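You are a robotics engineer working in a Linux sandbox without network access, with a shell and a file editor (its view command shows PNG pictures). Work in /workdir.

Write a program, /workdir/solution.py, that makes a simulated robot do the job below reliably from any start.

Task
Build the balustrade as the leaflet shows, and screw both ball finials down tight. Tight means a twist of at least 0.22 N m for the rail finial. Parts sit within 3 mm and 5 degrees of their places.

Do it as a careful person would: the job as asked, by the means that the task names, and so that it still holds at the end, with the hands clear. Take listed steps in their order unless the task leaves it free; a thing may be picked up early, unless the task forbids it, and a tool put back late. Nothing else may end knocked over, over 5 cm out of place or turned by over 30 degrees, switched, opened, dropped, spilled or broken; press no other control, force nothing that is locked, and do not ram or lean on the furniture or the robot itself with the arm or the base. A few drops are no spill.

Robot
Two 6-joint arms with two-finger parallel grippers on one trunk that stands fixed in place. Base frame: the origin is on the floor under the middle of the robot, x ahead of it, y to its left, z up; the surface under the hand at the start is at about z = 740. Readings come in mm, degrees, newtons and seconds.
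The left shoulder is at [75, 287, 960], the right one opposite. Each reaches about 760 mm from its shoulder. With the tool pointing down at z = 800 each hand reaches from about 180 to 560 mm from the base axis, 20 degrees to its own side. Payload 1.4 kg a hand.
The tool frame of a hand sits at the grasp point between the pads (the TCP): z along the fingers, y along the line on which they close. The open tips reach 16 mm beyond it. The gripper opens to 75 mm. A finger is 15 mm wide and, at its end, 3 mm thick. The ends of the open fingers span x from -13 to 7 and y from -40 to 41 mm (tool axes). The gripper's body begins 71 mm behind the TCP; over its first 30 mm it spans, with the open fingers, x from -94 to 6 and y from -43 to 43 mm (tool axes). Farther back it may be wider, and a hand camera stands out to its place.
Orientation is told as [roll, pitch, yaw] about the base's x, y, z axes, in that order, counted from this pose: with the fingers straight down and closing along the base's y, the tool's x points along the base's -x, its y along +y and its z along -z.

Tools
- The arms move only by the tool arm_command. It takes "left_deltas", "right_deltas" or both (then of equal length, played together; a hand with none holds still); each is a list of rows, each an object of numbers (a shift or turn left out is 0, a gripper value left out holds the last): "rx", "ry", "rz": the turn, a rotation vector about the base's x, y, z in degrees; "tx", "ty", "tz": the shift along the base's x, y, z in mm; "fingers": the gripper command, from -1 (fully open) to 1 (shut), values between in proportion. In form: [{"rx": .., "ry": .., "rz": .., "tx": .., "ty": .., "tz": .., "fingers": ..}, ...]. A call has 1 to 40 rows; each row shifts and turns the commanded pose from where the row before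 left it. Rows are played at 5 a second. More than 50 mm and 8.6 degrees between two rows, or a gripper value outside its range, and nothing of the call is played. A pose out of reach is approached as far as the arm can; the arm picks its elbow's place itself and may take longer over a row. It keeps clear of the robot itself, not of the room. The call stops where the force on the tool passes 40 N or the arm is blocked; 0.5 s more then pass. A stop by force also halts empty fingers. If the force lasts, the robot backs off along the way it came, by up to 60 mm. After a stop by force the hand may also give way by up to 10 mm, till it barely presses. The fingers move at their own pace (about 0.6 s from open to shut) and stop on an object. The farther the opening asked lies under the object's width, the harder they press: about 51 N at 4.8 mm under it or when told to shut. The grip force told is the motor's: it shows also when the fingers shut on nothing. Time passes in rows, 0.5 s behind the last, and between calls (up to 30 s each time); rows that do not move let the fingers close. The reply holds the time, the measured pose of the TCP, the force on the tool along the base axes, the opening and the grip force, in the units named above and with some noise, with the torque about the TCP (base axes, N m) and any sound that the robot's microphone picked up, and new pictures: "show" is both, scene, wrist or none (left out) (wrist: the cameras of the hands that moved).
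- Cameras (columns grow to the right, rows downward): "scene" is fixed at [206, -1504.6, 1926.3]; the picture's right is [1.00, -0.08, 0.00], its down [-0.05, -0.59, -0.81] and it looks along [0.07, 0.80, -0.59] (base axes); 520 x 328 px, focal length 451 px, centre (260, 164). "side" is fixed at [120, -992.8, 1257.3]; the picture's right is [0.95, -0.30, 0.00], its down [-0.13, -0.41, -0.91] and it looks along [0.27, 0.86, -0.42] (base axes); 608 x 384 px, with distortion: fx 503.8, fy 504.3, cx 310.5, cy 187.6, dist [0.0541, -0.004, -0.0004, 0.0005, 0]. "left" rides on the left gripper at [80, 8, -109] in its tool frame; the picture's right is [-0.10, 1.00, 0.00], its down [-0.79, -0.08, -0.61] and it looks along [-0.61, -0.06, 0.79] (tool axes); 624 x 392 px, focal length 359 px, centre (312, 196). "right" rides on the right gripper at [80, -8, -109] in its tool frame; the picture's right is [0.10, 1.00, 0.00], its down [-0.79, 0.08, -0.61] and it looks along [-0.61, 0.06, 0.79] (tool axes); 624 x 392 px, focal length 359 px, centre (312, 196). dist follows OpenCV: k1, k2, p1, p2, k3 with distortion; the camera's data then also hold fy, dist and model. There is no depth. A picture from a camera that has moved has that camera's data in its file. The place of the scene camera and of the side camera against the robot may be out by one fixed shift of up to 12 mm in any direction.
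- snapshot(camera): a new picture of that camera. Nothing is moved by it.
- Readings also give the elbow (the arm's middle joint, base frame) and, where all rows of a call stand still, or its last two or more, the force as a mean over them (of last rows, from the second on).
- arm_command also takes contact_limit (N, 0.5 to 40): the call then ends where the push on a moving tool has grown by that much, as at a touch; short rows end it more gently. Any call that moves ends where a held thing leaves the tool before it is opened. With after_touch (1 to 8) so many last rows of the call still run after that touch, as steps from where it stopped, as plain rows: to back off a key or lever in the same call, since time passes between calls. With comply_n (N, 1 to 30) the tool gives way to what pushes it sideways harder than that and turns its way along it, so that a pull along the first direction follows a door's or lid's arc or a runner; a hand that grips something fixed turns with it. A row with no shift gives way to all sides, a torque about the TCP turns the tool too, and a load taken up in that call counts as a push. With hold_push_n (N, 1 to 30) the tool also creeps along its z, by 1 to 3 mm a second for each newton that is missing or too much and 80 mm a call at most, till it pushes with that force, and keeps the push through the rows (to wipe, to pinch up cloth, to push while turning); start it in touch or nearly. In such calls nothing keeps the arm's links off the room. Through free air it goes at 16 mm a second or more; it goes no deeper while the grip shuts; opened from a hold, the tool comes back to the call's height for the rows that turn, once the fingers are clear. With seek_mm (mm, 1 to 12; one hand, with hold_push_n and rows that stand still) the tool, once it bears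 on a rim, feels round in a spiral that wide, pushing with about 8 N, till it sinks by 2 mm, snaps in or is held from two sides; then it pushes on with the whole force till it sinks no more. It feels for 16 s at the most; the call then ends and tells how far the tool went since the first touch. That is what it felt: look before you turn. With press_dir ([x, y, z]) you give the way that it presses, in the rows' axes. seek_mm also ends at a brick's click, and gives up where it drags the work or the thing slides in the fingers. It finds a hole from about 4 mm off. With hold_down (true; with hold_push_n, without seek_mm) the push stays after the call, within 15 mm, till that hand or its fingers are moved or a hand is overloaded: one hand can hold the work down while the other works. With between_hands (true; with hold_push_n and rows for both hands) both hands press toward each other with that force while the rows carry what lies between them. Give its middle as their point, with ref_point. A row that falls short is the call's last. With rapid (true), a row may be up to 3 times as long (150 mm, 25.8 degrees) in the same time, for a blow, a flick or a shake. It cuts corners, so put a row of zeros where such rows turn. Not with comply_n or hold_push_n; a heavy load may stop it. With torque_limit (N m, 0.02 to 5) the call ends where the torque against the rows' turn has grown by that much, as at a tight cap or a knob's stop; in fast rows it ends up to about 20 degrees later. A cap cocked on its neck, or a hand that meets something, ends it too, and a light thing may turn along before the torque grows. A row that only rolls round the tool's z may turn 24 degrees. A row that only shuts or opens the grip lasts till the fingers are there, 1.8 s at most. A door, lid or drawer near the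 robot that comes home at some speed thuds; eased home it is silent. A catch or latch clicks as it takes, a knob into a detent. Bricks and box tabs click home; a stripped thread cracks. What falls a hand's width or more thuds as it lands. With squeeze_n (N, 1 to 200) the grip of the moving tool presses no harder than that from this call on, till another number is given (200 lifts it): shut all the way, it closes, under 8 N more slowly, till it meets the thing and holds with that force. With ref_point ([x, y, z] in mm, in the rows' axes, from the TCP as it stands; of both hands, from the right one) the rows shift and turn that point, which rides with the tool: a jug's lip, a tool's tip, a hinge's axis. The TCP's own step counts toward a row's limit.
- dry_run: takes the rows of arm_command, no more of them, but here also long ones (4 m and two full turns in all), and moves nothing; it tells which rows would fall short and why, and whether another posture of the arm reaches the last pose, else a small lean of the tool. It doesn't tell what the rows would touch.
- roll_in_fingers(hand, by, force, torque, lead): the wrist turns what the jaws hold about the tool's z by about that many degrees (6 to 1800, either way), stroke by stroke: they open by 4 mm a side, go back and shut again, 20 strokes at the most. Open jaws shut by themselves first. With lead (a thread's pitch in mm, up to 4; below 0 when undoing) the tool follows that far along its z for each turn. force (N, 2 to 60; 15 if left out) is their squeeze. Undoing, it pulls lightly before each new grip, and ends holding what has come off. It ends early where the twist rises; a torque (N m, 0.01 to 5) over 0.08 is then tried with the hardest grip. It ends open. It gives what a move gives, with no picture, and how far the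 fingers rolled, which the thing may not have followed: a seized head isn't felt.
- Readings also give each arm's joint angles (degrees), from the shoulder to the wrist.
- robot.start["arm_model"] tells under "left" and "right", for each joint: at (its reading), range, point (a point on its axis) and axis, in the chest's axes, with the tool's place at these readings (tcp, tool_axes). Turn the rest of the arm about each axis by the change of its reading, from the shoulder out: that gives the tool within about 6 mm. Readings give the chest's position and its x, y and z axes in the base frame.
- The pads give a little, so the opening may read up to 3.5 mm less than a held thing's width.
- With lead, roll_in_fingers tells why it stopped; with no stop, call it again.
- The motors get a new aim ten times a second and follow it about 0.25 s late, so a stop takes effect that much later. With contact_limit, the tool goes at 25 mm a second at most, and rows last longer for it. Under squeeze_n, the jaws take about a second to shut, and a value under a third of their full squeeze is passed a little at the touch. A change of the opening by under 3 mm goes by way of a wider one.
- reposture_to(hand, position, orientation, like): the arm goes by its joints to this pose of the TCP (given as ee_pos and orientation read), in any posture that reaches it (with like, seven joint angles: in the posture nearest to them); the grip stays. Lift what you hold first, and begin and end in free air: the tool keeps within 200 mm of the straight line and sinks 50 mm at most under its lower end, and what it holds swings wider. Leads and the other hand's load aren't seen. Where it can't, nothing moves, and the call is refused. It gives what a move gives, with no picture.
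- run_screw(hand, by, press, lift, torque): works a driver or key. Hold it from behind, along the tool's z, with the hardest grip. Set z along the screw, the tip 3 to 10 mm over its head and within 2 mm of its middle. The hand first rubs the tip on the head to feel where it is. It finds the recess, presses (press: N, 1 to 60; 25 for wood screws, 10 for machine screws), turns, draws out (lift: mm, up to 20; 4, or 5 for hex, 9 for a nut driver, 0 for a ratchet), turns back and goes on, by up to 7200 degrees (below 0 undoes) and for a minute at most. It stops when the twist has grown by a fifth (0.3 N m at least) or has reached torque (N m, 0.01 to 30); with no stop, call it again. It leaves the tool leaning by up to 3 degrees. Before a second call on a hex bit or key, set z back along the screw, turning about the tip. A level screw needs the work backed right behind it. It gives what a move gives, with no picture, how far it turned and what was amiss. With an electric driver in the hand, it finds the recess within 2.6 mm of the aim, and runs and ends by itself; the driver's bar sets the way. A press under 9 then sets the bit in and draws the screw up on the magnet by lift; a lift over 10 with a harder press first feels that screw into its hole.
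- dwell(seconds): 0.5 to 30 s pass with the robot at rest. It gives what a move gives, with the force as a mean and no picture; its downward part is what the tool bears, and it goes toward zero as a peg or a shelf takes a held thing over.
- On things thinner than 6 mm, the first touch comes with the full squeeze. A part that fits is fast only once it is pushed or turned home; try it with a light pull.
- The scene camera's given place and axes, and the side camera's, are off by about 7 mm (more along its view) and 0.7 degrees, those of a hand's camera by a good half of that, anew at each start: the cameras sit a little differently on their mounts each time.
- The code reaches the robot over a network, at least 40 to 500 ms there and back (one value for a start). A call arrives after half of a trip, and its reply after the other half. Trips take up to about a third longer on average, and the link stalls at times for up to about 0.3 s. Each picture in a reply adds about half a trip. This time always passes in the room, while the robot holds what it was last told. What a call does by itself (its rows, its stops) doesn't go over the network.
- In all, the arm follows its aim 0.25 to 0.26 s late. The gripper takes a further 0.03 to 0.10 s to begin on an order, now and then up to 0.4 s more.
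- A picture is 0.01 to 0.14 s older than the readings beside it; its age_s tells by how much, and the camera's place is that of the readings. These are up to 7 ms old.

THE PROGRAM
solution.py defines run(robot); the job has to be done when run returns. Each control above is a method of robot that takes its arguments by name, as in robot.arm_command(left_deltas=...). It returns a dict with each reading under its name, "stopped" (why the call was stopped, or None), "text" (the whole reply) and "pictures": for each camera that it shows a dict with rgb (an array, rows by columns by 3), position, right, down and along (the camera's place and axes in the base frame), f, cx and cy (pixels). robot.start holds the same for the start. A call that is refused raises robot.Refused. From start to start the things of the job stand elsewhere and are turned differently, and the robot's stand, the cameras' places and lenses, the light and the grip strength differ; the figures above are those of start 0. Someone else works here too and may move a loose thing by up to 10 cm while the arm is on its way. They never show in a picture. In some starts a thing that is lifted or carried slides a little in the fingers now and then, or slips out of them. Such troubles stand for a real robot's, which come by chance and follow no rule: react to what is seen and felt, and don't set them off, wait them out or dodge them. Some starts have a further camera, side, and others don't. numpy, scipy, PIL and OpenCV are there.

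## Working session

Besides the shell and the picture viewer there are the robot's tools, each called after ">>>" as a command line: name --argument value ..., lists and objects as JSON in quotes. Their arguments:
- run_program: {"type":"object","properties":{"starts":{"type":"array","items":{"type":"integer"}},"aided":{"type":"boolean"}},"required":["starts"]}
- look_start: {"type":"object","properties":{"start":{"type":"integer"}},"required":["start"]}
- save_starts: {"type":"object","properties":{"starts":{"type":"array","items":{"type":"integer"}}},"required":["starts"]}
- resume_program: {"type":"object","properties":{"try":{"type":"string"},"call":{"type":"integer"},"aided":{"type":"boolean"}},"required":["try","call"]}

Start 0 reads:
clock: 0.0
left_ee_pos: [252.9, 103.9, 1011.0]
left_orientation: [-0.3, -0.4, -0.6]
left_ft_force: [-0.3, 0.0, -0.4]
left_moment: [0.0, 0.01, -0.03]
left_finger_gap: 75.0
left_finger_force: 0.1
left_joint angles: [39.7, 7.6, 0.0, 89.3, 82.5, 90.0, 39.1]
left_elbow: [101.8, 265.2, 1221.8]
right_ee_pos: [301.1, -141.8, 983.0]
right_orientation: [0.7, 0.0, 0.9]
right_ft_force: [0.3, 0.4, -0.8]
right_moment: [0.01, -0.04, -0.01]
right_finger_gap: 75.0
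right_finger_force: 0.1
right_joint angles: [28.8, 11.5, 0.0, 91.2, 77.0, 89.4, 27.9]
right_elbow: [124.2, -264.9, 1218.9]
chest position: [0.1, -0.0, 960.1]
chest axes: [[1.0, 0.0004, 0.0], [-0.0004, 1.0, 0.0], [0.0, 0.0, 1.0]]
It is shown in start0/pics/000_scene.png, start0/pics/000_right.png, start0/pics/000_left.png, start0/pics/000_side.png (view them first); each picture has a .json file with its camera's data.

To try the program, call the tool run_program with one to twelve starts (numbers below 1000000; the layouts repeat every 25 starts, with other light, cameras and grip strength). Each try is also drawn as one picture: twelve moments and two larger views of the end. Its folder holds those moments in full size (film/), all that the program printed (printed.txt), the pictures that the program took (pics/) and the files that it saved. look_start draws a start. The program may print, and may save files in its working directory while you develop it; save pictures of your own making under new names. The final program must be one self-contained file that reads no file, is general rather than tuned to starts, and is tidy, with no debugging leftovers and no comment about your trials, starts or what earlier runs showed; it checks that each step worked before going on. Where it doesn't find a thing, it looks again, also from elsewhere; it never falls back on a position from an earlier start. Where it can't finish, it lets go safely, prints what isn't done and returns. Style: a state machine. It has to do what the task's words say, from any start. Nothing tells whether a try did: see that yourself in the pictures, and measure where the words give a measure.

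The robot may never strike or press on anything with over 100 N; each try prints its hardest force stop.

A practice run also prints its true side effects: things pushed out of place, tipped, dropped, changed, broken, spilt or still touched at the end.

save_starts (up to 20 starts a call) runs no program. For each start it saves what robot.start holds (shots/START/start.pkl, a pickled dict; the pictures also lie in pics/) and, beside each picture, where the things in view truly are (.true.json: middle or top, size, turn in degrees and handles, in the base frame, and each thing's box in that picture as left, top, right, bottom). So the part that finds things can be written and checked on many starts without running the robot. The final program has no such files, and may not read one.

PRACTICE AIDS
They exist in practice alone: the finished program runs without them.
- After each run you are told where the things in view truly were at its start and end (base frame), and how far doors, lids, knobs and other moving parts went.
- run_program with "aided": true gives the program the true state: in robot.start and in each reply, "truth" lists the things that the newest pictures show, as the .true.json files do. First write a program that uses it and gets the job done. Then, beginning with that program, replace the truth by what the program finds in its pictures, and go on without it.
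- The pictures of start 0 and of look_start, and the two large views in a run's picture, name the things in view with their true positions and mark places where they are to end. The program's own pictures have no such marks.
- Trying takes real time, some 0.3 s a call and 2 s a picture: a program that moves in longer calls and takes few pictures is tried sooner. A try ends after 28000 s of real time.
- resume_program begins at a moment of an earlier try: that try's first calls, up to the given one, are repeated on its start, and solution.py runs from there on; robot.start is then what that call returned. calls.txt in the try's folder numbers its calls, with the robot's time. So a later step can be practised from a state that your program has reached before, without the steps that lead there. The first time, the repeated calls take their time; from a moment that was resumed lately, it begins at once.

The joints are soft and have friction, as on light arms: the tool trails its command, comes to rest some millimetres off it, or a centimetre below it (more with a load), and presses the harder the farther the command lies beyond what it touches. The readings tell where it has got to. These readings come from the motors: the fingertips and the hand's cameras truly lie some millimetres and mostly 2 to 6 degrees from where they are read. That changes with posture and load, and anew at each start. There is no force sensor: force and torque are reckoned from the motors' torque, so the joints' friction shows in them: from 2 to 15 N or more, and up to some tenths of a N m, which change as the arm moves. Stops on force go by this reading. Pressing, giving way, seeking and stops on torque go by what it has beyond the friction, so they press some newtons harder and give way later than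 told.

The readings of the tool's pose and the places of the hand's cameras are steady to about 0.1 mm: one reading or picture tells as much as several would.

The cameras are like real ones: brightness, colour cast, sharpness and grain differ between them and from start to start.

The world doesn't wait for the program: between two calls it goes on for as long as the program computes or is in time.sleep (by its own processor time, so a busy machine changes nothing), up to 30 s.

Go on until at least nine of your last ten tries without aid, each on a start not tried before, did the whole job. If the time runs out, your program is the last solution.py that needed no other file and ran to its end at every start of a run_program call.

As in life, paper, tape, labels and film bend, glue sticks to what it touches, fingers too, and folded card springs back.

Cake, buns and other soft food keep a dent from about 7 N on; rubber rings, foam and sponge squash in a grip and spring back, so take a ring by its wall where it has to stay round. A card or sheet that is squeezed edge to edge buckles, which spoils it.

```bash
cd /workdir; ls -laR . | head -60; cat start0/pics/*.json; nproc; free -g; python3 -c "import cv2, scipy, numpy; print(cv2.__version__, scipy.__version__, numpy.__version__)"; python3 --version
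```

```text
.:
total 16
drwxr-xr-x  4 agent agent 4096 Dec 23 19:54 .
drwxr-xr-x 22 root  root  4096 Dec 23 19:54 ..
drwxr-xr-x  2 agent agent 4096 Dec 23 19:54 pics
drwxr-xr-x  3 agent agent 4096 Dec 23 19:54 start0

./pics:
total 8
drwxr-xr-x 2 agent agent 4096 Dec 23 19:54 .
drwxr-xr-x 4 agent agent 4096 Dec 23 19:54 ..

./start0:
total 12
drwxr-xr-x 3 agent agent 4096 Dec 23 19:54 .
drwxr-xr-x 4 agent agent 4096 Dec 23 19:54 ..
drwxr-xr-x 2 agent agent 4096 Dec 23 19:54 pics

./start0/pics:
total 1324
drwxr-xr-x 2 agent agent   4096 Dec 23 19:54 .
drwxr-xr-x 3 agent agent   4096 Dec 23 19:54 ..
-rw-r--r-- 1 agent agent    197 Jan  1  1970 000_left.json
-rw-r--r-- 1 agent agent 375869 Jan  1  1970 000_left.png
-rw-r--r-- 1 agent agent    197 Jan  1  1970 000_right.json
-rw-r--r-- 1 agent agent 348208 Jan  1  1970 000_right.png
-rw-r--r-- 1 agent agent    195 Jan  1  1970 000_scene.json
-rw-r--r-- 1 agent agent 272600 Jan  1  1970 000_scene.png
-rw-r--r-- 1 agent agent    271 Jan  1  1970 000_side.json
-rw-r--r-- 1 agent agent 323761 Jan  1  1970 000_side.png
{"position": [172.1, 112.9, 1120.6], "right": [0.1077, 0.9941, -0.0042], "down": [0.7818, -0.0821, 0.6182], "along": [0.6141, -0.0699, -0.786], "f": 359.4, "cx": 312.0, "cy": 196.0, "age_s": 0.031}{"position": [221.5, -151.9, 1093.1], "right": [-0.1141, 0.9934, 0.0126], "down": [0.7864, 0.0826, 0.6122], "along": [0.6071, 0.0797, -0.7906], "f": 359.4, "cx": 312.0, "cy": 196.0, "age_s": 0.043}{"position": [206.0, -1504.6, 1926.3], "right": [0.9964, -0.0842, 0.0], "down": [-0.0499, -0.59, -0.8058], "along": [0.0678, 0.803, -0.5922], "f": 450.6, "cx": 260.0, "cy": 164.0, "age_s": 0.029}{"position": [120.0, -992.8, 1257.3], "right": [0.9545, -0.2982, 0.0], "down": [-0.1268, -0.4057, -0.9052], "along": [0.27, 0.864, -0.425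], "f": 503.8, "cx": 310.5, "cy": 187.6, "fy": 504.3, "dist": [0.0541, -0.004, -0.0004, 0.0005, 0], "model": "radial", "age_s": 0.042}2
               total        used        free      shared  buff/cache   available
Mem:               3           0           3           0           0           3
Swap:              0           0           0
4.12.0 1.16.1 2.3.5
Python 3.13.15
```

View /workdir/start0/pics/000_scene.png

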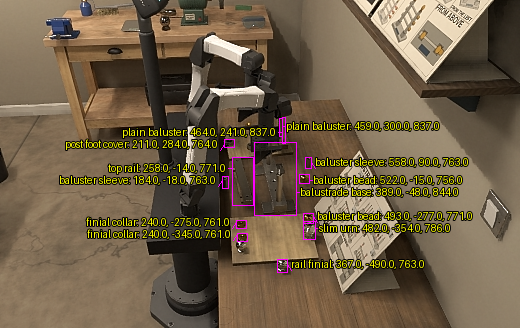

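View /workdir/start0/pics/000_right.png

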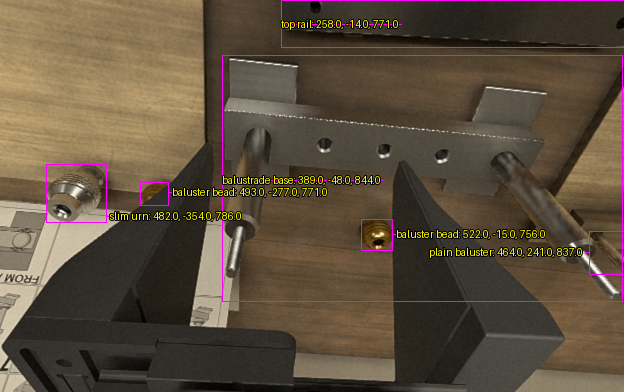

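View /workdir/start0/pics/000_left.png

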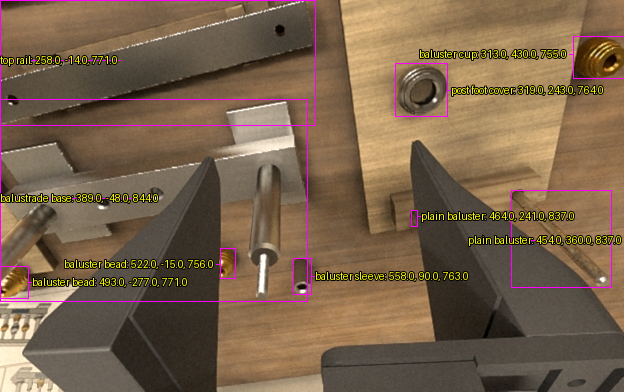

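View /workdir/start0/pics/000_side.png

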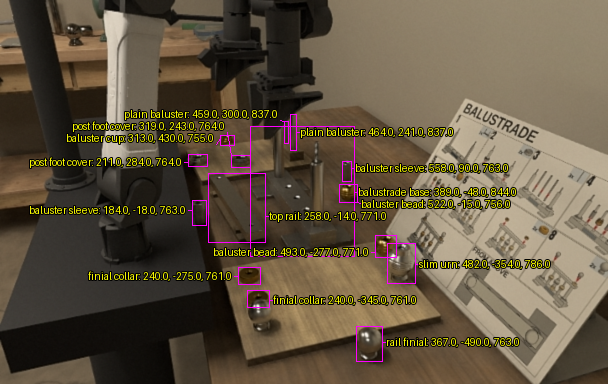

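>>> save_starts --starts '[0,1,2,3,4,5,6,7,8,9,10,11,12,13,14,15,16,17,18,19]'

```text
shots/0: start.pkl, pics/000_scene.true.json, pics/000_right.true.json, pics/000_left.true.json, pics/000_side.true.json
shots/1: start.pkl, pics/000_scene.true.json, pics/000_right.true.json, pics/000_left.true.json, pics/000_side.true.json
shots/2: start.pkl, pics/000_scene.true.json, pics/000_right.true.json, pics/000_left.true.json, pics/000_side.true.json
shots/3: start.pkl, pics/000_scene.true.json, pics/000_right.true.json, pics/000_left.true.json, pics/000_side.true.json
shots/4: start.pkl, pics/000_scene.true.json, pics/000_right.true.json, pics/000_left.true.json, pics/000_side.true.json
shots/5: start.pkl, pics/000_scene.true.json, pics/000_right.true.json, pics/000_left.true.json, pics/000_side.true.json
shots/6: start.pkl, pics/000_scene.true.json, pics/000_right.true.json, pics/000_left.true.json, pics/000_side.true.json
shots/7: start.pkl, pics/000_scene.true.json, pics/000_right.true.json, pics/000_left.true.json, pics/000_side.true.json
shots/8: start.pkl, pics/000_scene.true.json, pics/000_right.true.json, pics/000_left.true.json, pics/000_side.true.json
shots/9: start.pkl, pics/000_scene.true.json, pics/000_right.true.json, pics/000_left.true.json, pics/000_side.true.json
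shots/10: start.pkl, pics/000_scene.true.json, pics/000_right.true.json, pics/000_left.true.json, pics/000_side.true.json
shots/11: start.pkl, pics/000_scene.true.json, pics/000_right.true.json, pics/000_left.true.json, pics/000_side.true.json
shots/12: start.pkl, pics/000_scene.true.json, pics/000_right.true.json, pics/000_left.true.json, pics/000_side.true.json
shots/13: start.pkl, pics/000_scene.true.json, pics/000_right.true.json, pics/000_left.true.json, pics/000_side.true.json
shots/14: start.pkl, pics/000_scene.true.json, pics/000_right.true.json, pics/000_left.true.json, pics/000_side.true.json
shots/15: start.pkl, pics/000_scene.true.json, pics/000_right.true.json, pics/000_left.true.json, pics/000_side.true.json
shots/16: start.pkl, pics/000_scene.true.json, pics/000_right.true.json, pics/000_left.true.json, pics/000_side.true.json
shots/17: start.pkl, pics/000_scene.true.json, pics/000_right.true.json, pics/000_left.true.json, pics/000_side.true.json
shots/18: start.pkl, pics/000_scene.true.json, pics/000_right.true.json, pics/000_left.true.json, pics/000_side.true.json
shots/19: start.pkl, pics/000_scene.true.json, pics/000_right.true.json, pics/000_left.true.json, pics/000_side.true.json
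```

>>> save_starts --starts '[20,21,22,23,24,25,26,27,28,29,30,31,32,33,34,35,36,37,38,39]'

```text
shots/20: start.pkl, pics/000_scene.true.json, pics/000_right.true.json, pics/000_left.true.json, pics/000_side.true.json
shots/21: start.pkl, pics/000_scene.true.json, pics/000_right.true.json, pics/000_left.true.json, pics/000_side.true.json
shots/22: start.pkl, pics/000_scene.true.json, pics/000_right.true.json, pics/000_left.true.json, pics/000_side.true.json
shots/23: start.pkl, pics/000_scene.true.json, pics/000_right.true.json, pics/000_left.true.json, pics/000_side.true.json
shots/24: start.pkl, pics/000_scene.true.json, pics/000_right.true.json, pics/000_left.true.json, pics/000_side.true.json
shots/25: start.pkl, pics/000_scene.true.json, pics/000_right.true.json, pics/000_left.true.json, pics/000_side.true.json
shots/26: start.pkl, pics/000_scene.true.json, pics/000_right.true.json, pics/000_left.true.json, pics/000_side.true.json
shots/27: start.pkl, pics/000_scene.true.json, pics/000_right.true.json, pics/000_left.true.json, pics/000_side.true.json
shots/28: start.pkl, pics/000_scene.true.json, pics/000_right.true.json, pics/000_left.true.json, pics/000_side.true.json
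shots/29: start.pkl, pics/000_scene.true.json, pics/000_right.true.json, pics/000_left.true.json, pics/000_side.true.json
shots/30: start.pkl, pics/000_scene.true.json, pics/000_right.true.json, pics/000_left.true.json, pics/000_side.true.json
shots/31: start.pkl, pics/000_scene.true.json, pics/000_right.true.json, pics/000_left.true.json, pics/000_side.true.json
shots/32: start.pkl, pics/000_scene.true.json, pics/000_right.true.json, pics/000_left.true.json, pics/000_side.true.json
shots/33: start.pkl, pics/000_scene.true.json, pics/000_right.true.json, pics/000_left.true.json, pics/000_side.true.json
shots/34: start.pkl, pics/000_scene.true.json, pics/000_right.true.json, pics/000_left.true.json, pics/000_side.true.json
shots/35: start.pkl, pics/000_scene.true.json, pics/000_right.true.json, pics/000_left.true.json, pics/000_side.true.json
shots/36: start.pkl, pics/000_scene.true.json, pics/000_right.true.json, pics/000_left.true.json, pics/000_side.true.json
shots/37: start.pkl, pics/000_scene.true.json, pics/000_right.true.json, pics/000_left.true.json, pics/000_side.true.json
shots/38: start.pkl, pics/000_scene.true.json, pics/000_right.true.json, pics/000_left.true.json, pics/000_side.true.json
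shots/39: start.pkl, pics/000_scene.true.json, pics/000_right.true.json, pics/000_left.true.json, pics/000_side.true.json
```

```bash
cd /workdir; ls shots/0 shots/0/pics; for c in scene right left side; do echo == $c; cat shots/0/pics/000_$c.true.json; echo; done; python3 -c "
import pickle
d=pickle.load(open('shots/0/start.pkl','rb'))
for k,v in d.items():
    if k=='pictures':
        for c,p in v.items(): print(c,{kk:(vv if kk!='rgb' else vv.shape) for kk,vv in p.items()})
    else: print(k,':',v)
"
```

```text
shots/0:
pics
start.pkl

shots/0/pics:
000_left.json
000_left.png
000_left.true.json
000_right.json
000_right.png
000_right.true.json
000_scene.json
000_scene.png
000_scene.true.json
000_side.json
000_side.png
000_side.true.json
== scene
{"time_s": 0.0, "things": [{"name": "balustrade base", "centre": [389.0, -48.0, 844.0], "size": [316.0, 130.0, 209.0], "yaw": 93.0, "tilt": 0, "foot_top_z": [740.0, 949.0], "box": [254, 142, 296, 215]}, {"name": "post foot cover", "centre": [319.0, 243.0, 764.0], "size": [50.0, 50.0, 18.0], "yaw": 120.0, "tilt": 0, "foot_top_z": [755.0, 773.0]}, {"name": "post foot cover", "centre": [211.0, 284.0, 764.0], "size": [50.0, 50.0, 18.0], "yaw": 46.0, "tilt": 0, "foot_top_z": [755.0, 773.0], "box": [224, 139, 234, 147]}, {"name": "plain baluster", "centre": [454.0, 360.0, 837.0], "size": [12.0, 12.0, 164.0], "yaw": -85.0, "tilt": 0, "foot_top_z": [755.0, 919.0]}, {"name": "plain baluster", "centre": [459.0, 300.0, 837.0], "size": [12.0, 12.0, 164.0], "yaw": -85.0, "tilt": 0, "foot_top_z": [755.0, 919.0], "box": [279, 118, 282, 136]}, {"name": "plain baluster", "centre": [464.0, 241.0, 837.0], "size": [12.0, 12.0, 164.0], "yaw": -85.0, "tilt": 0, "foot_top_z": [755.0, 919.0], "box": [282, 117, 285, 143]}, {"name": "baluster sleeve",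 "centre": [558.0, 90.0, 763.0], "size": [23.0, 23.0, 46.0], "yaw": -71.0, "tilt": 0, "foot_top_z": [740.0, 786.0], "box": [305, 157, 311, 168]}, {"name": "baluster cup", "centre": [313.0, 430.0, 755.0], "size": [38.0, 38.0, 30.0], "yaw": -69.0, "tilt": 0, "foot_top_z": [740.0, 770.0]}, {"name": "baluster sleeve", "centre": [184.0, -18.0, 763.0], "size": [23.0, 23.0, 46.0], "yaw": -103.0, "tilt": 0, "foot_top_z": [740.0, 786.0], "box": [222, 176, 228, 188]}, {"name": "baluster bead", "centre": [522.0, -15.0, 756.0], "size": [39.0, 39.0, 33.0], "yaw": -40.0, "tilt": 0, "foot_top_z": [740.0, 773.0], "box": [299, 174, 309, 183]}, {"name": "baluster bead", "centre": [493.0, -277.0, 771.0], "size": [39.0, 39.0, 33.0], "yaw": 75.0, "tilt": 0, "foot_top_z": [755.0, 788.0], "box": [303, 213, 313, 223]}, {"name": "slim urn", "centre": [482.0, -354.0, 786.0], "size": [46.0, 46.0, 62.0], "yaw": 59.0, "tilt": 0, "foot_top_z": [755.0, 817.0], "box": [303, 221, 315, 239]}, {"name": "top rail", "centre": [258.0, -14.0, 771.0], "size": [304.0, 36.0, 18.0], "yaw": -84.0, "tilt": 0, "foot_top_z": [762.0, 780.0], "box": [232, 157, 253, 205]}, {"name": "finial collar", "centre": [240.0, -275.0, 761.0], "size": [35.0, 35.0, 12.0], "yaw": -90.0, "tilt": 0, "foot_top_z": [755.0, 767.0], "box": [236, 220, 246, 228]}, {"name": "finial collar", "centre": [240.0, -345.0, 761.0], "size": [35.0, 35.0, 12.0], "yaw": -90.0, "tilt": 0, "foot_top_z": [755.0, 767.0], "box": [237, 233, 247, 241]}, {"name": "rail finial", "centre": [367.0, -490.0, 763.0], "size": [36.0, 35.0, 46.0], "yaw": -150.0, "tilt": 0, "foot_top_z": [740.0, 786.0], "box": [277, 259, 287, 272]}]}
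== right
{"time_s": 0.0, "things": [{"name": "balustrade base", "centre": [389.0, -48.0, 844.0], "size": [316.0, 130.0, 209.0], "yaw": 93.0, "tilt": 0, "foot_top_z": [740.0, 949.0], "box": [222, 55, 622, 301]}, {"name": "post foot cover", "centre": [319.0, 243.0, 764.0], "size": [50.0, 50.0, 18.0], "yaw": 120.0, "tilt": 0, "foot_top_z": [755.0, 773.0]}, {"name": "post foot cover", "centre": [211.0, 284.0, 764.0], "size": [50.0, 50.0, 18.0], "yaw": 46.0, "tilt": 0, "foot_top_z": [755.0, 773.0]}, {"name": "plain baluster", "centre": [454.0, 360.0, 837.0], "size": [12.0, 12.0, 164.0], "yaw": -85.0, "tilt": 0, "foot_top_z": [755.0, 919.0]}, {"name": "plain baluster", "centre": [459.0, 300.0, 837.0], "size": [12.0, 12.0, 164.0], "yaw": -85.0, "tilt": 0, "foot_top_z": [755.0, 919.0]}, {"name": "plain baluster", "centre": [464.0, 241.0, 837.0], "size": [12.0, 12.0, 164.0], "yaw": -85.0, "tilt": 0, "foot_top_z": [755.0, 919.0], "box": [589, 231, 624, 274]}, {"name": "baluster sleeve", "centre": [558.0, 90.0, 763.0], "size": [23.0, 23.0, 46.0], "yaw": -71.0, "tilt": 0, "foot_top_z": [740.0, 786.0]}, {"name": "baluster cup", "centre": [313.0, 430.0, 755.0], "size": [38.0, 38.0, 30.0], "yaw": -69.0, "tilt": 0, "foot_top_z": [740.0, 770.0]}, {"name": "baluster sleeve", "centre": [184.0, -18.0, 763.0], "size": [23.0, 23.0, 46.0], "yaw": -103.0, "tilt": 0, "foot_top_z": [740.0, 786.0]}, {"name": "baluster bead", "centre": [522.0, -15.0, 756.0], "size": [39.0, 39.0, 33.0], "yaw": -40.0, "tilt": 0, "foot_top_z": [740.0, 773.0], "box": [361, 219, 392, 250]}, {"name": "baluster bead", "centre": [493.0, -277.0, 771.0], "size": [39.0, 39.0, 33.0], "yaw": 75.0, "tilt": 0, "foot_top_z": [755.0, 788.0], "box": [140, 182, 168, 205]}, {"name": "slim urn", "centre": [482.0, -354.0, 786.0], "size":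 [46.0, 46.0, 62.0], "yaw": 59.0, "tilt": 0, "foot_top_z": [755.0, 817.0], "box": [46, 164, 106, 222]}, {"name": "top rail", "centre": [258.0, -14.0, 771.0], "size": [304.0, 36.0, 18.0], "yaw": -84.0, "tilt": 0, "foot_top_z": [762.0, 780.0], "box": [281, 0, 624, 47]}, {"name": "finial collar", "centre": [240.0, -275.0, 761.0], "size": [35.0, 35.0, 12.0], "yaw": -90.0, "tilt": 0, "foot_top_z": [755.0, 767.0]}, {"name": "finial collar", "centre": [240.0, -345.0, 761.0], "size": [35.0, 35.0, 12.0], "yaw": -90.0, "tilt": 0, "foot_top_z": [755.0, 767.0]}, {"name": "rail finial", "centre": [367.0, -490.0, 763.0], "size": [36.0, 35.0, 46.0], "yaw": -150.0, "tilt": 0, "foot_top_z": [740.0, 786.0]}]}
== left
{"time_s": 0.0, "things": [{"name": "balustrade base", "centre": [389.0, -48.0, 844.0], "size": [316.0, 130.0, 209.0], "yaw": 93.0, "tilt": 0, "foot_top_z": [740.0, 949.0], "box": [0, 99, 307, 301]}, {"name": "post foot cover", "centre": [319.0, 243.0, 764.0], "size": [50.0, 50.0, 18.0], "yaw": 120.0, "tilt": 0, "foot_top_z": [755.0, 773.0], "box": [395, 63, 447, 116]}, {"name": "post foot cover", "centre": [211.0, 284.0, 764.0], "size": [50.0, 50.0, 18.0], "yaw": 46.0, "tilt": 0, "foot_top_z": [755.0, 773.0]}, {"name": "plain baluster", "centre": [454.0, 360.0, 837.0], "size": [12.0, 12.0, 164.0], "yaw": -85.0, "tilt": 0, "foot_top_z": [755.0, 919.0], "box": [511, 190, 611, 287]}, {"name": "plain baluster", "centre": [459.0, 300.0, 837.0], "size": [12.0, 12.0, 164.0], "yaw": -85.0, "tilt": 0, "foot_top_z": [755.0, 919.0]}, {"name": "plain baluster", "centre": [464.0, 241.0, 837.0], "size": [12.0, 12.0, 164.0], "yaw": -85.0, "tilt": 0, "foot_top_z": [755.0, 919.0], "box": [411, 210, 417, 226]}, {"name": "baluster sleeve", "centre": [558.0, 90.0, 763.0], "size": [23.0, 23.0, 46.0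], "yaw": -71.0, "tilt": 0, "foot_top_z": [740.0, 786.0], "box": [293, 258, 311, 294]}, {"name": "baluster cup", "centre": [313.0, 430.0, 755.0], "size": [38.0, 38.0, 30.0], "yaw": -69.0, "tilt": 0, "foot_top_z": [740.0, 770.0], "box": [573, 36, 624, 78]}, {"name": "baluster sleeve", "centre": [184.0, -18.0, 763.0], "size": [23.0, 23.0, 46.0], "yaw": -103.0, "tilt": 0, "foot_top_z": [740.0, 786.0]}, {"name": "baluster bead", "centre": [522.0, -15.0, 756.0], "size": [39.0, 39.0, 33.0], "yaw": -40.0, "tilt": 0, "foot_top_z": [740.0, 773.0], "box": [220, 248, 235, 278]}, {"name": "baluster bead", "centre": [493.0, -277.0, 771.0], "size": [39.0, 39.0, 33.0], "yaw": 75.0, "tilt": 0, "foot_top_z": [755.0, 788.0], "box": [0, 266, 28, 298]}, {"name": "slim urn", "centre": [482.0, -354.0, 786.0], "size": [46.0, 46.0, 62.0], "yaw": 59.0, "tilt": 0, "foot_top_z": [755.0, 817.0]}, {"name": "top rail", "centre": [258.0, -14.0, 771.0], "size": [304.0, 36.0, 18.0], "yaw": -84.0, "tilt": 0, "foot_top_z": [762.0, 780.0], "box": [0, 0, 315, 125]}, {"name": "finial collar", "centre": [240.0, -275.0, 761.0], "size": [35.0, 35.0, 12.0], "yaw": -90.0, "tilt": 0, "foot_top_z": [755.0, 767.0]}, {"name": "finial collar", "centre": [240.0, -345.0, 761.0], "size": [35.0, 35.0, 12.0], "yaw": -90.0, "tilt": 0, "foot_top_z": [755.0, 767.0]}, {"name": "rail finial", "centre": [367.0, -490.0, 763.0], "size": [36.0, 35.0, 46.0], "yaw": -150.0, "tilt": 0, "foot_top_z": [740.0, 786.0]}]}
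== side
{"time_s": 0.0, "things": [{"name": "balustrade base", "centre": [389.0, -48.0, 844.0], "size": [316.0, 130.0, 209.0], "yaw": 93.0, "tilt": 0, "foot_top_z": [740.0, 949.0], "box": [250, 126, 354, 256]}, {"name": "post foot cover", "centre": [319.0, 243.0, 764.0], "size": [50.0, 50.0, 18.0], "yaw": 120.0, "tilt": 0, "foot_top_z": [755.0, 773.0], "box": [231, 155, 250, 167]}, {"name": "post foot cover", "centre": [211.0, 284.0, 764.0], "size": [50.0, 50.0, 18.0], "yaw": 46.0, "tilt": 0, "foot_top_z": [755.0, 773.0], "box": [188, 154, 207, 166]}, {"name": "plain baluster", "centre": [454.0, 360.0, 837.0], "size": [12.0, 12.0, 164.0], "yaw": -85.0, "tilt": 0, "foot_top_z": [755.0, 919.0]}, {"name": "plain baluster", "centre": [459.0, 300.0, 837.0], "size": [12.0, 12.0, 164.0], "yaw": -85.0, "tilt": 0, "foot_top_z": [755.0, 919.0], "box": [284, 121, 288, 143]}, {"name": "plain baluster", "centre": [464.0, 241.0, 837.0], "size": [12.0, 12.0, 164.0], "yaw": -85.0, "tilt": 0, "foot_top_z": [755.0, 919.0], "box": [290, 114, 296, 150]}, {"name": "baluster sleeve", "centre": [558.0, 90.0, 763.0], "size": [23.0, 23.0, 46.0], "yaw": -71.0, "tilt": 0, "foot_top_z": [740.0, 786.0], "box": [342, 161, 351, 181]}, {"name": "baluster cup", "centre": [313.0, 430.0, 755.0], "size": [38.0, 38.0, 30.0], "yaw": -69.0, "tilt": 0, "foot_top_z": [740.0, 770.0], "box": [220, 135, 234, 145]}, {"name": "baluster sleeve", "centre": [184.0, -18.0, 763.0], "size": [23.0, 23.0, 46.0], "yaw": -103.0, "tilt": 0, "foot_top_z": [740.0, 786.0], "box": [192, 200, 206, 225]}, {"name": "baluster bead", "centre": [522.0, -15.0, 756.0], "size": [39.0, 39.0, 33.0], "yaw": -40.0, "tilt": 0, "foot_top_z": [740.0, 773.0], "box": [339, 184, 357, 202]}, {"name": "baluster bead", "centre": [493.0, -277.0, 771.0],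 "size": [39.0, 39.0, 33.0], "yaw": 75.0, "tilt": 0, "foot_top_z": [755.0, 788.0], "box": [375, 235, 396, 257]}, {"name": "slim urn", "centre": [482.0, -354.0, 786.0], "size": [46.0, 46.0, 62.0], "yaw": 59.0, "tilt": 0, "foot_top_z": [755.0, 817.0], "box": [387, 243, 415, 283]}, {"name": "top rail", "centre": [258.0, -14.0, 771.0], "size": [304.0, 36.0, 18.0], "yaw": -84.0, "tilt": 0, "foot_top_z": [762.0, 780.0], "box": [208, 173, 265, 242]}, {"name": "finial collar", "centre": [240.0, -275.0, 761.0], "size": [35.0, 35.0, 12.0], "yaw": -90.0, "tilt": 0, "foot_top_z": [755.0, 767.0], "box": [238, 267, 260, 284]}, {"name": "finial collar", "centre": [240.0, -345.0, 761.0], "size": [35.0, 35.0, 12.0], "yaw": -90.0, "tilt": 0, "foot_top_z": [755.0, 767.0], "box": [247, 290, 269, 307]}, {"name": "rail finial", "centre": [367.0, -490.0, 763.0], "size": [36.0, 35.0, 46.0], "yaw": -150.0, "tilt": 0, "foot_top_z": [740.0, 786.0], "box": [356, 326, 382, 361]}]}
stopped : None
text : clock: 0.0
left_ee_pos: [252.9, 103.9, 1011.0]
left_orientation: [-0.3, -0.4, -0.6]
left_ft_force: [-0.3, 0.0, -0.4]
left_moment: [0.0, 0.01, -0.03]
left_finger_gap: 75.0
left_finger_force: 0.1
left_joint angles: [39.7, 7.6, 0.0, 89.3, 82.5, 90.0, 39.1]
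left_elbow: [101.8, 265.2, 1221.8]
right_ee_pos: [301.1, -141.8, 983.0]
right_orientation: [0.7, 0.0, 0.9]
right_ft_force: [0.3, 0.4, -0.8]
right_moment: [0.01, -0.04, -0.01]
right_finger_gap: 75.0
right_finger_force: 0.1
right_joint angles: [28.8, 11.5, 0.0, 91.2, 77.0, 89.4, 27.9]
right_elbow: [124.2, -264.9, 1218.9]
chest position: [0.1, -0.0, 960.1]
chest axes: [[1.0, 0.0004, 0.0], [-0.0004, 1.0, 0.0], [0.0, 0.0, 1.0]]
clock : 0.0
left_ee_pos : [252.9, 103.9, 1011.0]
left_orientation : [-0.3, -0.4, -0.6]
left_ft_force : [-0.3, 0.0, -0.4]
left_moment : [0.0, 0.01, -0.03]
left_finger_gap : 75.0
left_finger_force : 0.1
left_joint angles : [39.7, 7.6, 0.0, 89.3, 82.5, 90.0, 39.1]
left_elbow : [101.8, 265.2, 1221.8]
right_ee_pos : [301.1, -141.8, 983.0]
right_orientation : [0.7, 0.0, 0.9]
right_ft_force : [0.3, 0.4, -0.8]
right_moment : [0.01, -0.04, -0.01]
right_finger_gap : 75.0
right_finger_force : 0.1
right_joint angles : [28.8, 11.5, 0.0, 91.2, 77.0, 89.4, 27.9]
right_elbow : [124.2, -264.9, 1218.9]
chest position : [0.1, -0.0, 960.1]
chest axes : [[1.0, 0.0004, 0.0], [-0.0004, 1.0, 0.0], [0.0, 0.0, 1.0]]
scene {'position': array([  206. , -1504.6,  1926.3]), 'right': array([ 0.9964, -0.0842,  0.    ]), 'down': array([-0.0499, -0.59  , -0.8058]), 'along': array([ 0.0678,  0.803 , -0.5922]), 'f': 450.6, 'cx': 260.0, 'cy': 164.0, 'age_s': 0.029, 'rgb': (328, 520, 3)}
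right {'position': array([ 221.5, -151.9, 1093.1]), 'right': array([-0.1141,  0.9934,  0.0126]), 'down': array([0.7864, 0.0826, 0.6122]), 'along': array([ 0.6071,  0.0797, -0.7906]), 'f': 359.4, 'cx': 312.0, 'cy': 196.0, 'age_s': 0.043, 'rgb': (392, 624, 3)}
left {'position': array([ 172.1,  112.9, 1120.6]), 'right': array([ 0.1077,  0.9941, -0.0042]), 'down': array([ 0.7818, -0.0821,  0.6182]), 'along': array([ 0.6141, -0.0699, -0.786 ]), 'f': 359.4, 'cx': 312.0, 'cy': 196.0, 'age_s': 0.031, 'rgb': (392, 624, 3)}
side {'position': array([ 120. , -992.8, 1257.3]), 'right': array([ 0.9545, -0.2982,  0.    ]), 'down': array([-0.1268, -0.4057, -0.9052]), 'along': array([ 0.27 ,  0.864, -0.425]), 'f': 503.8, 'cx': 310.5, 'cy': 187.6, 'fy': 504.3, 'dist': array([ 0.0541, -0.004 , -0.0004,  0.0005,  0.    ]), 'model': 'radial', 'age_s': 0.042, 'rgb': (384, 608, 3)}
arm_model : {'left': {'at': [39.74, 7.65, 0.0, 89.3, 82.52, 90.04, 39.11], 'range': [[-148.0, 173.0], [-88.0, 118.0], [0.0, 0.0], [2.0, 175.0], [-88.0, 88.0], [2.0, 178.0], [-118.0, 118.0]], 'point': [[60.0, 300.0, -40.9], [75.4, 287.2, 0.0], [75.4, 287.2, 0.0], [102.4, 264.7, 261.7], [295.0, 104.6, 291.6], [325.9, 78.9, 218.0], [295.8, 104.0, 182.3]], 'axis': [[0.0, 0.0, -1.0], [0.6393, 0.7689, 0.0], [0.0, 0.0, 0.0], [0.6393, 0.7689, 0.0], [0.6393, 0.7689, 0.0], [0.7689, -0.6393, 0.0094], [-0.0076, 0.0055, 1.0]], 'slides': [False, False, False, False, False, False, False], 'tcp': [252.8, 103.8, 51.0], 'tool_axes': [[-0.9999, 0.011, -0.0077], [0.011, 0.9999, -0.0054], [0.0076, -0.0055, -1.0]]}, 'right': {'at': [28.8, 11.53, 0.0, 91.17, 77.01, 89.38, 27.91], 'range': [[-148.0, 173.0], [-88.0, 118.0], [0.0, 0.0], [2.0, 175.0], [-88.0, 88.0], [2.0, 178.0], [-118.0, 118.0]], 'point': [[60.0, -300.0, -40.9], [77.5, -290.3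, 0.0], [77.5, -290.3, 0.0], [123.8, -264.9, 258.7], [344.8, -143.4, 263.3], [379.7, -124.2, 189.5], [345.1, -142.8, 154.0]], 'axis': [[0.0, 0.0, 1.0], [-0.4818, 0.8763, 0.0], [0.0, 0.0, 0.0], [-0.4818, 0.8763, 0.0], [-0.4818, 0.8763, 0.0], [-0.8763, -0.4818, -0.0051], [-0.0008, 0.0119, -0.9999]], 'slides': [False, False, False, False, False, False, False], 'tcp': [301.0, -142.0, 23.1], 'tool_axes': [[-0.9999, -0.0156, 0.0006], [-0.0156, 0.9998, 0.0119], [-0.0008, 0.0119, -0.9999]]}}
```

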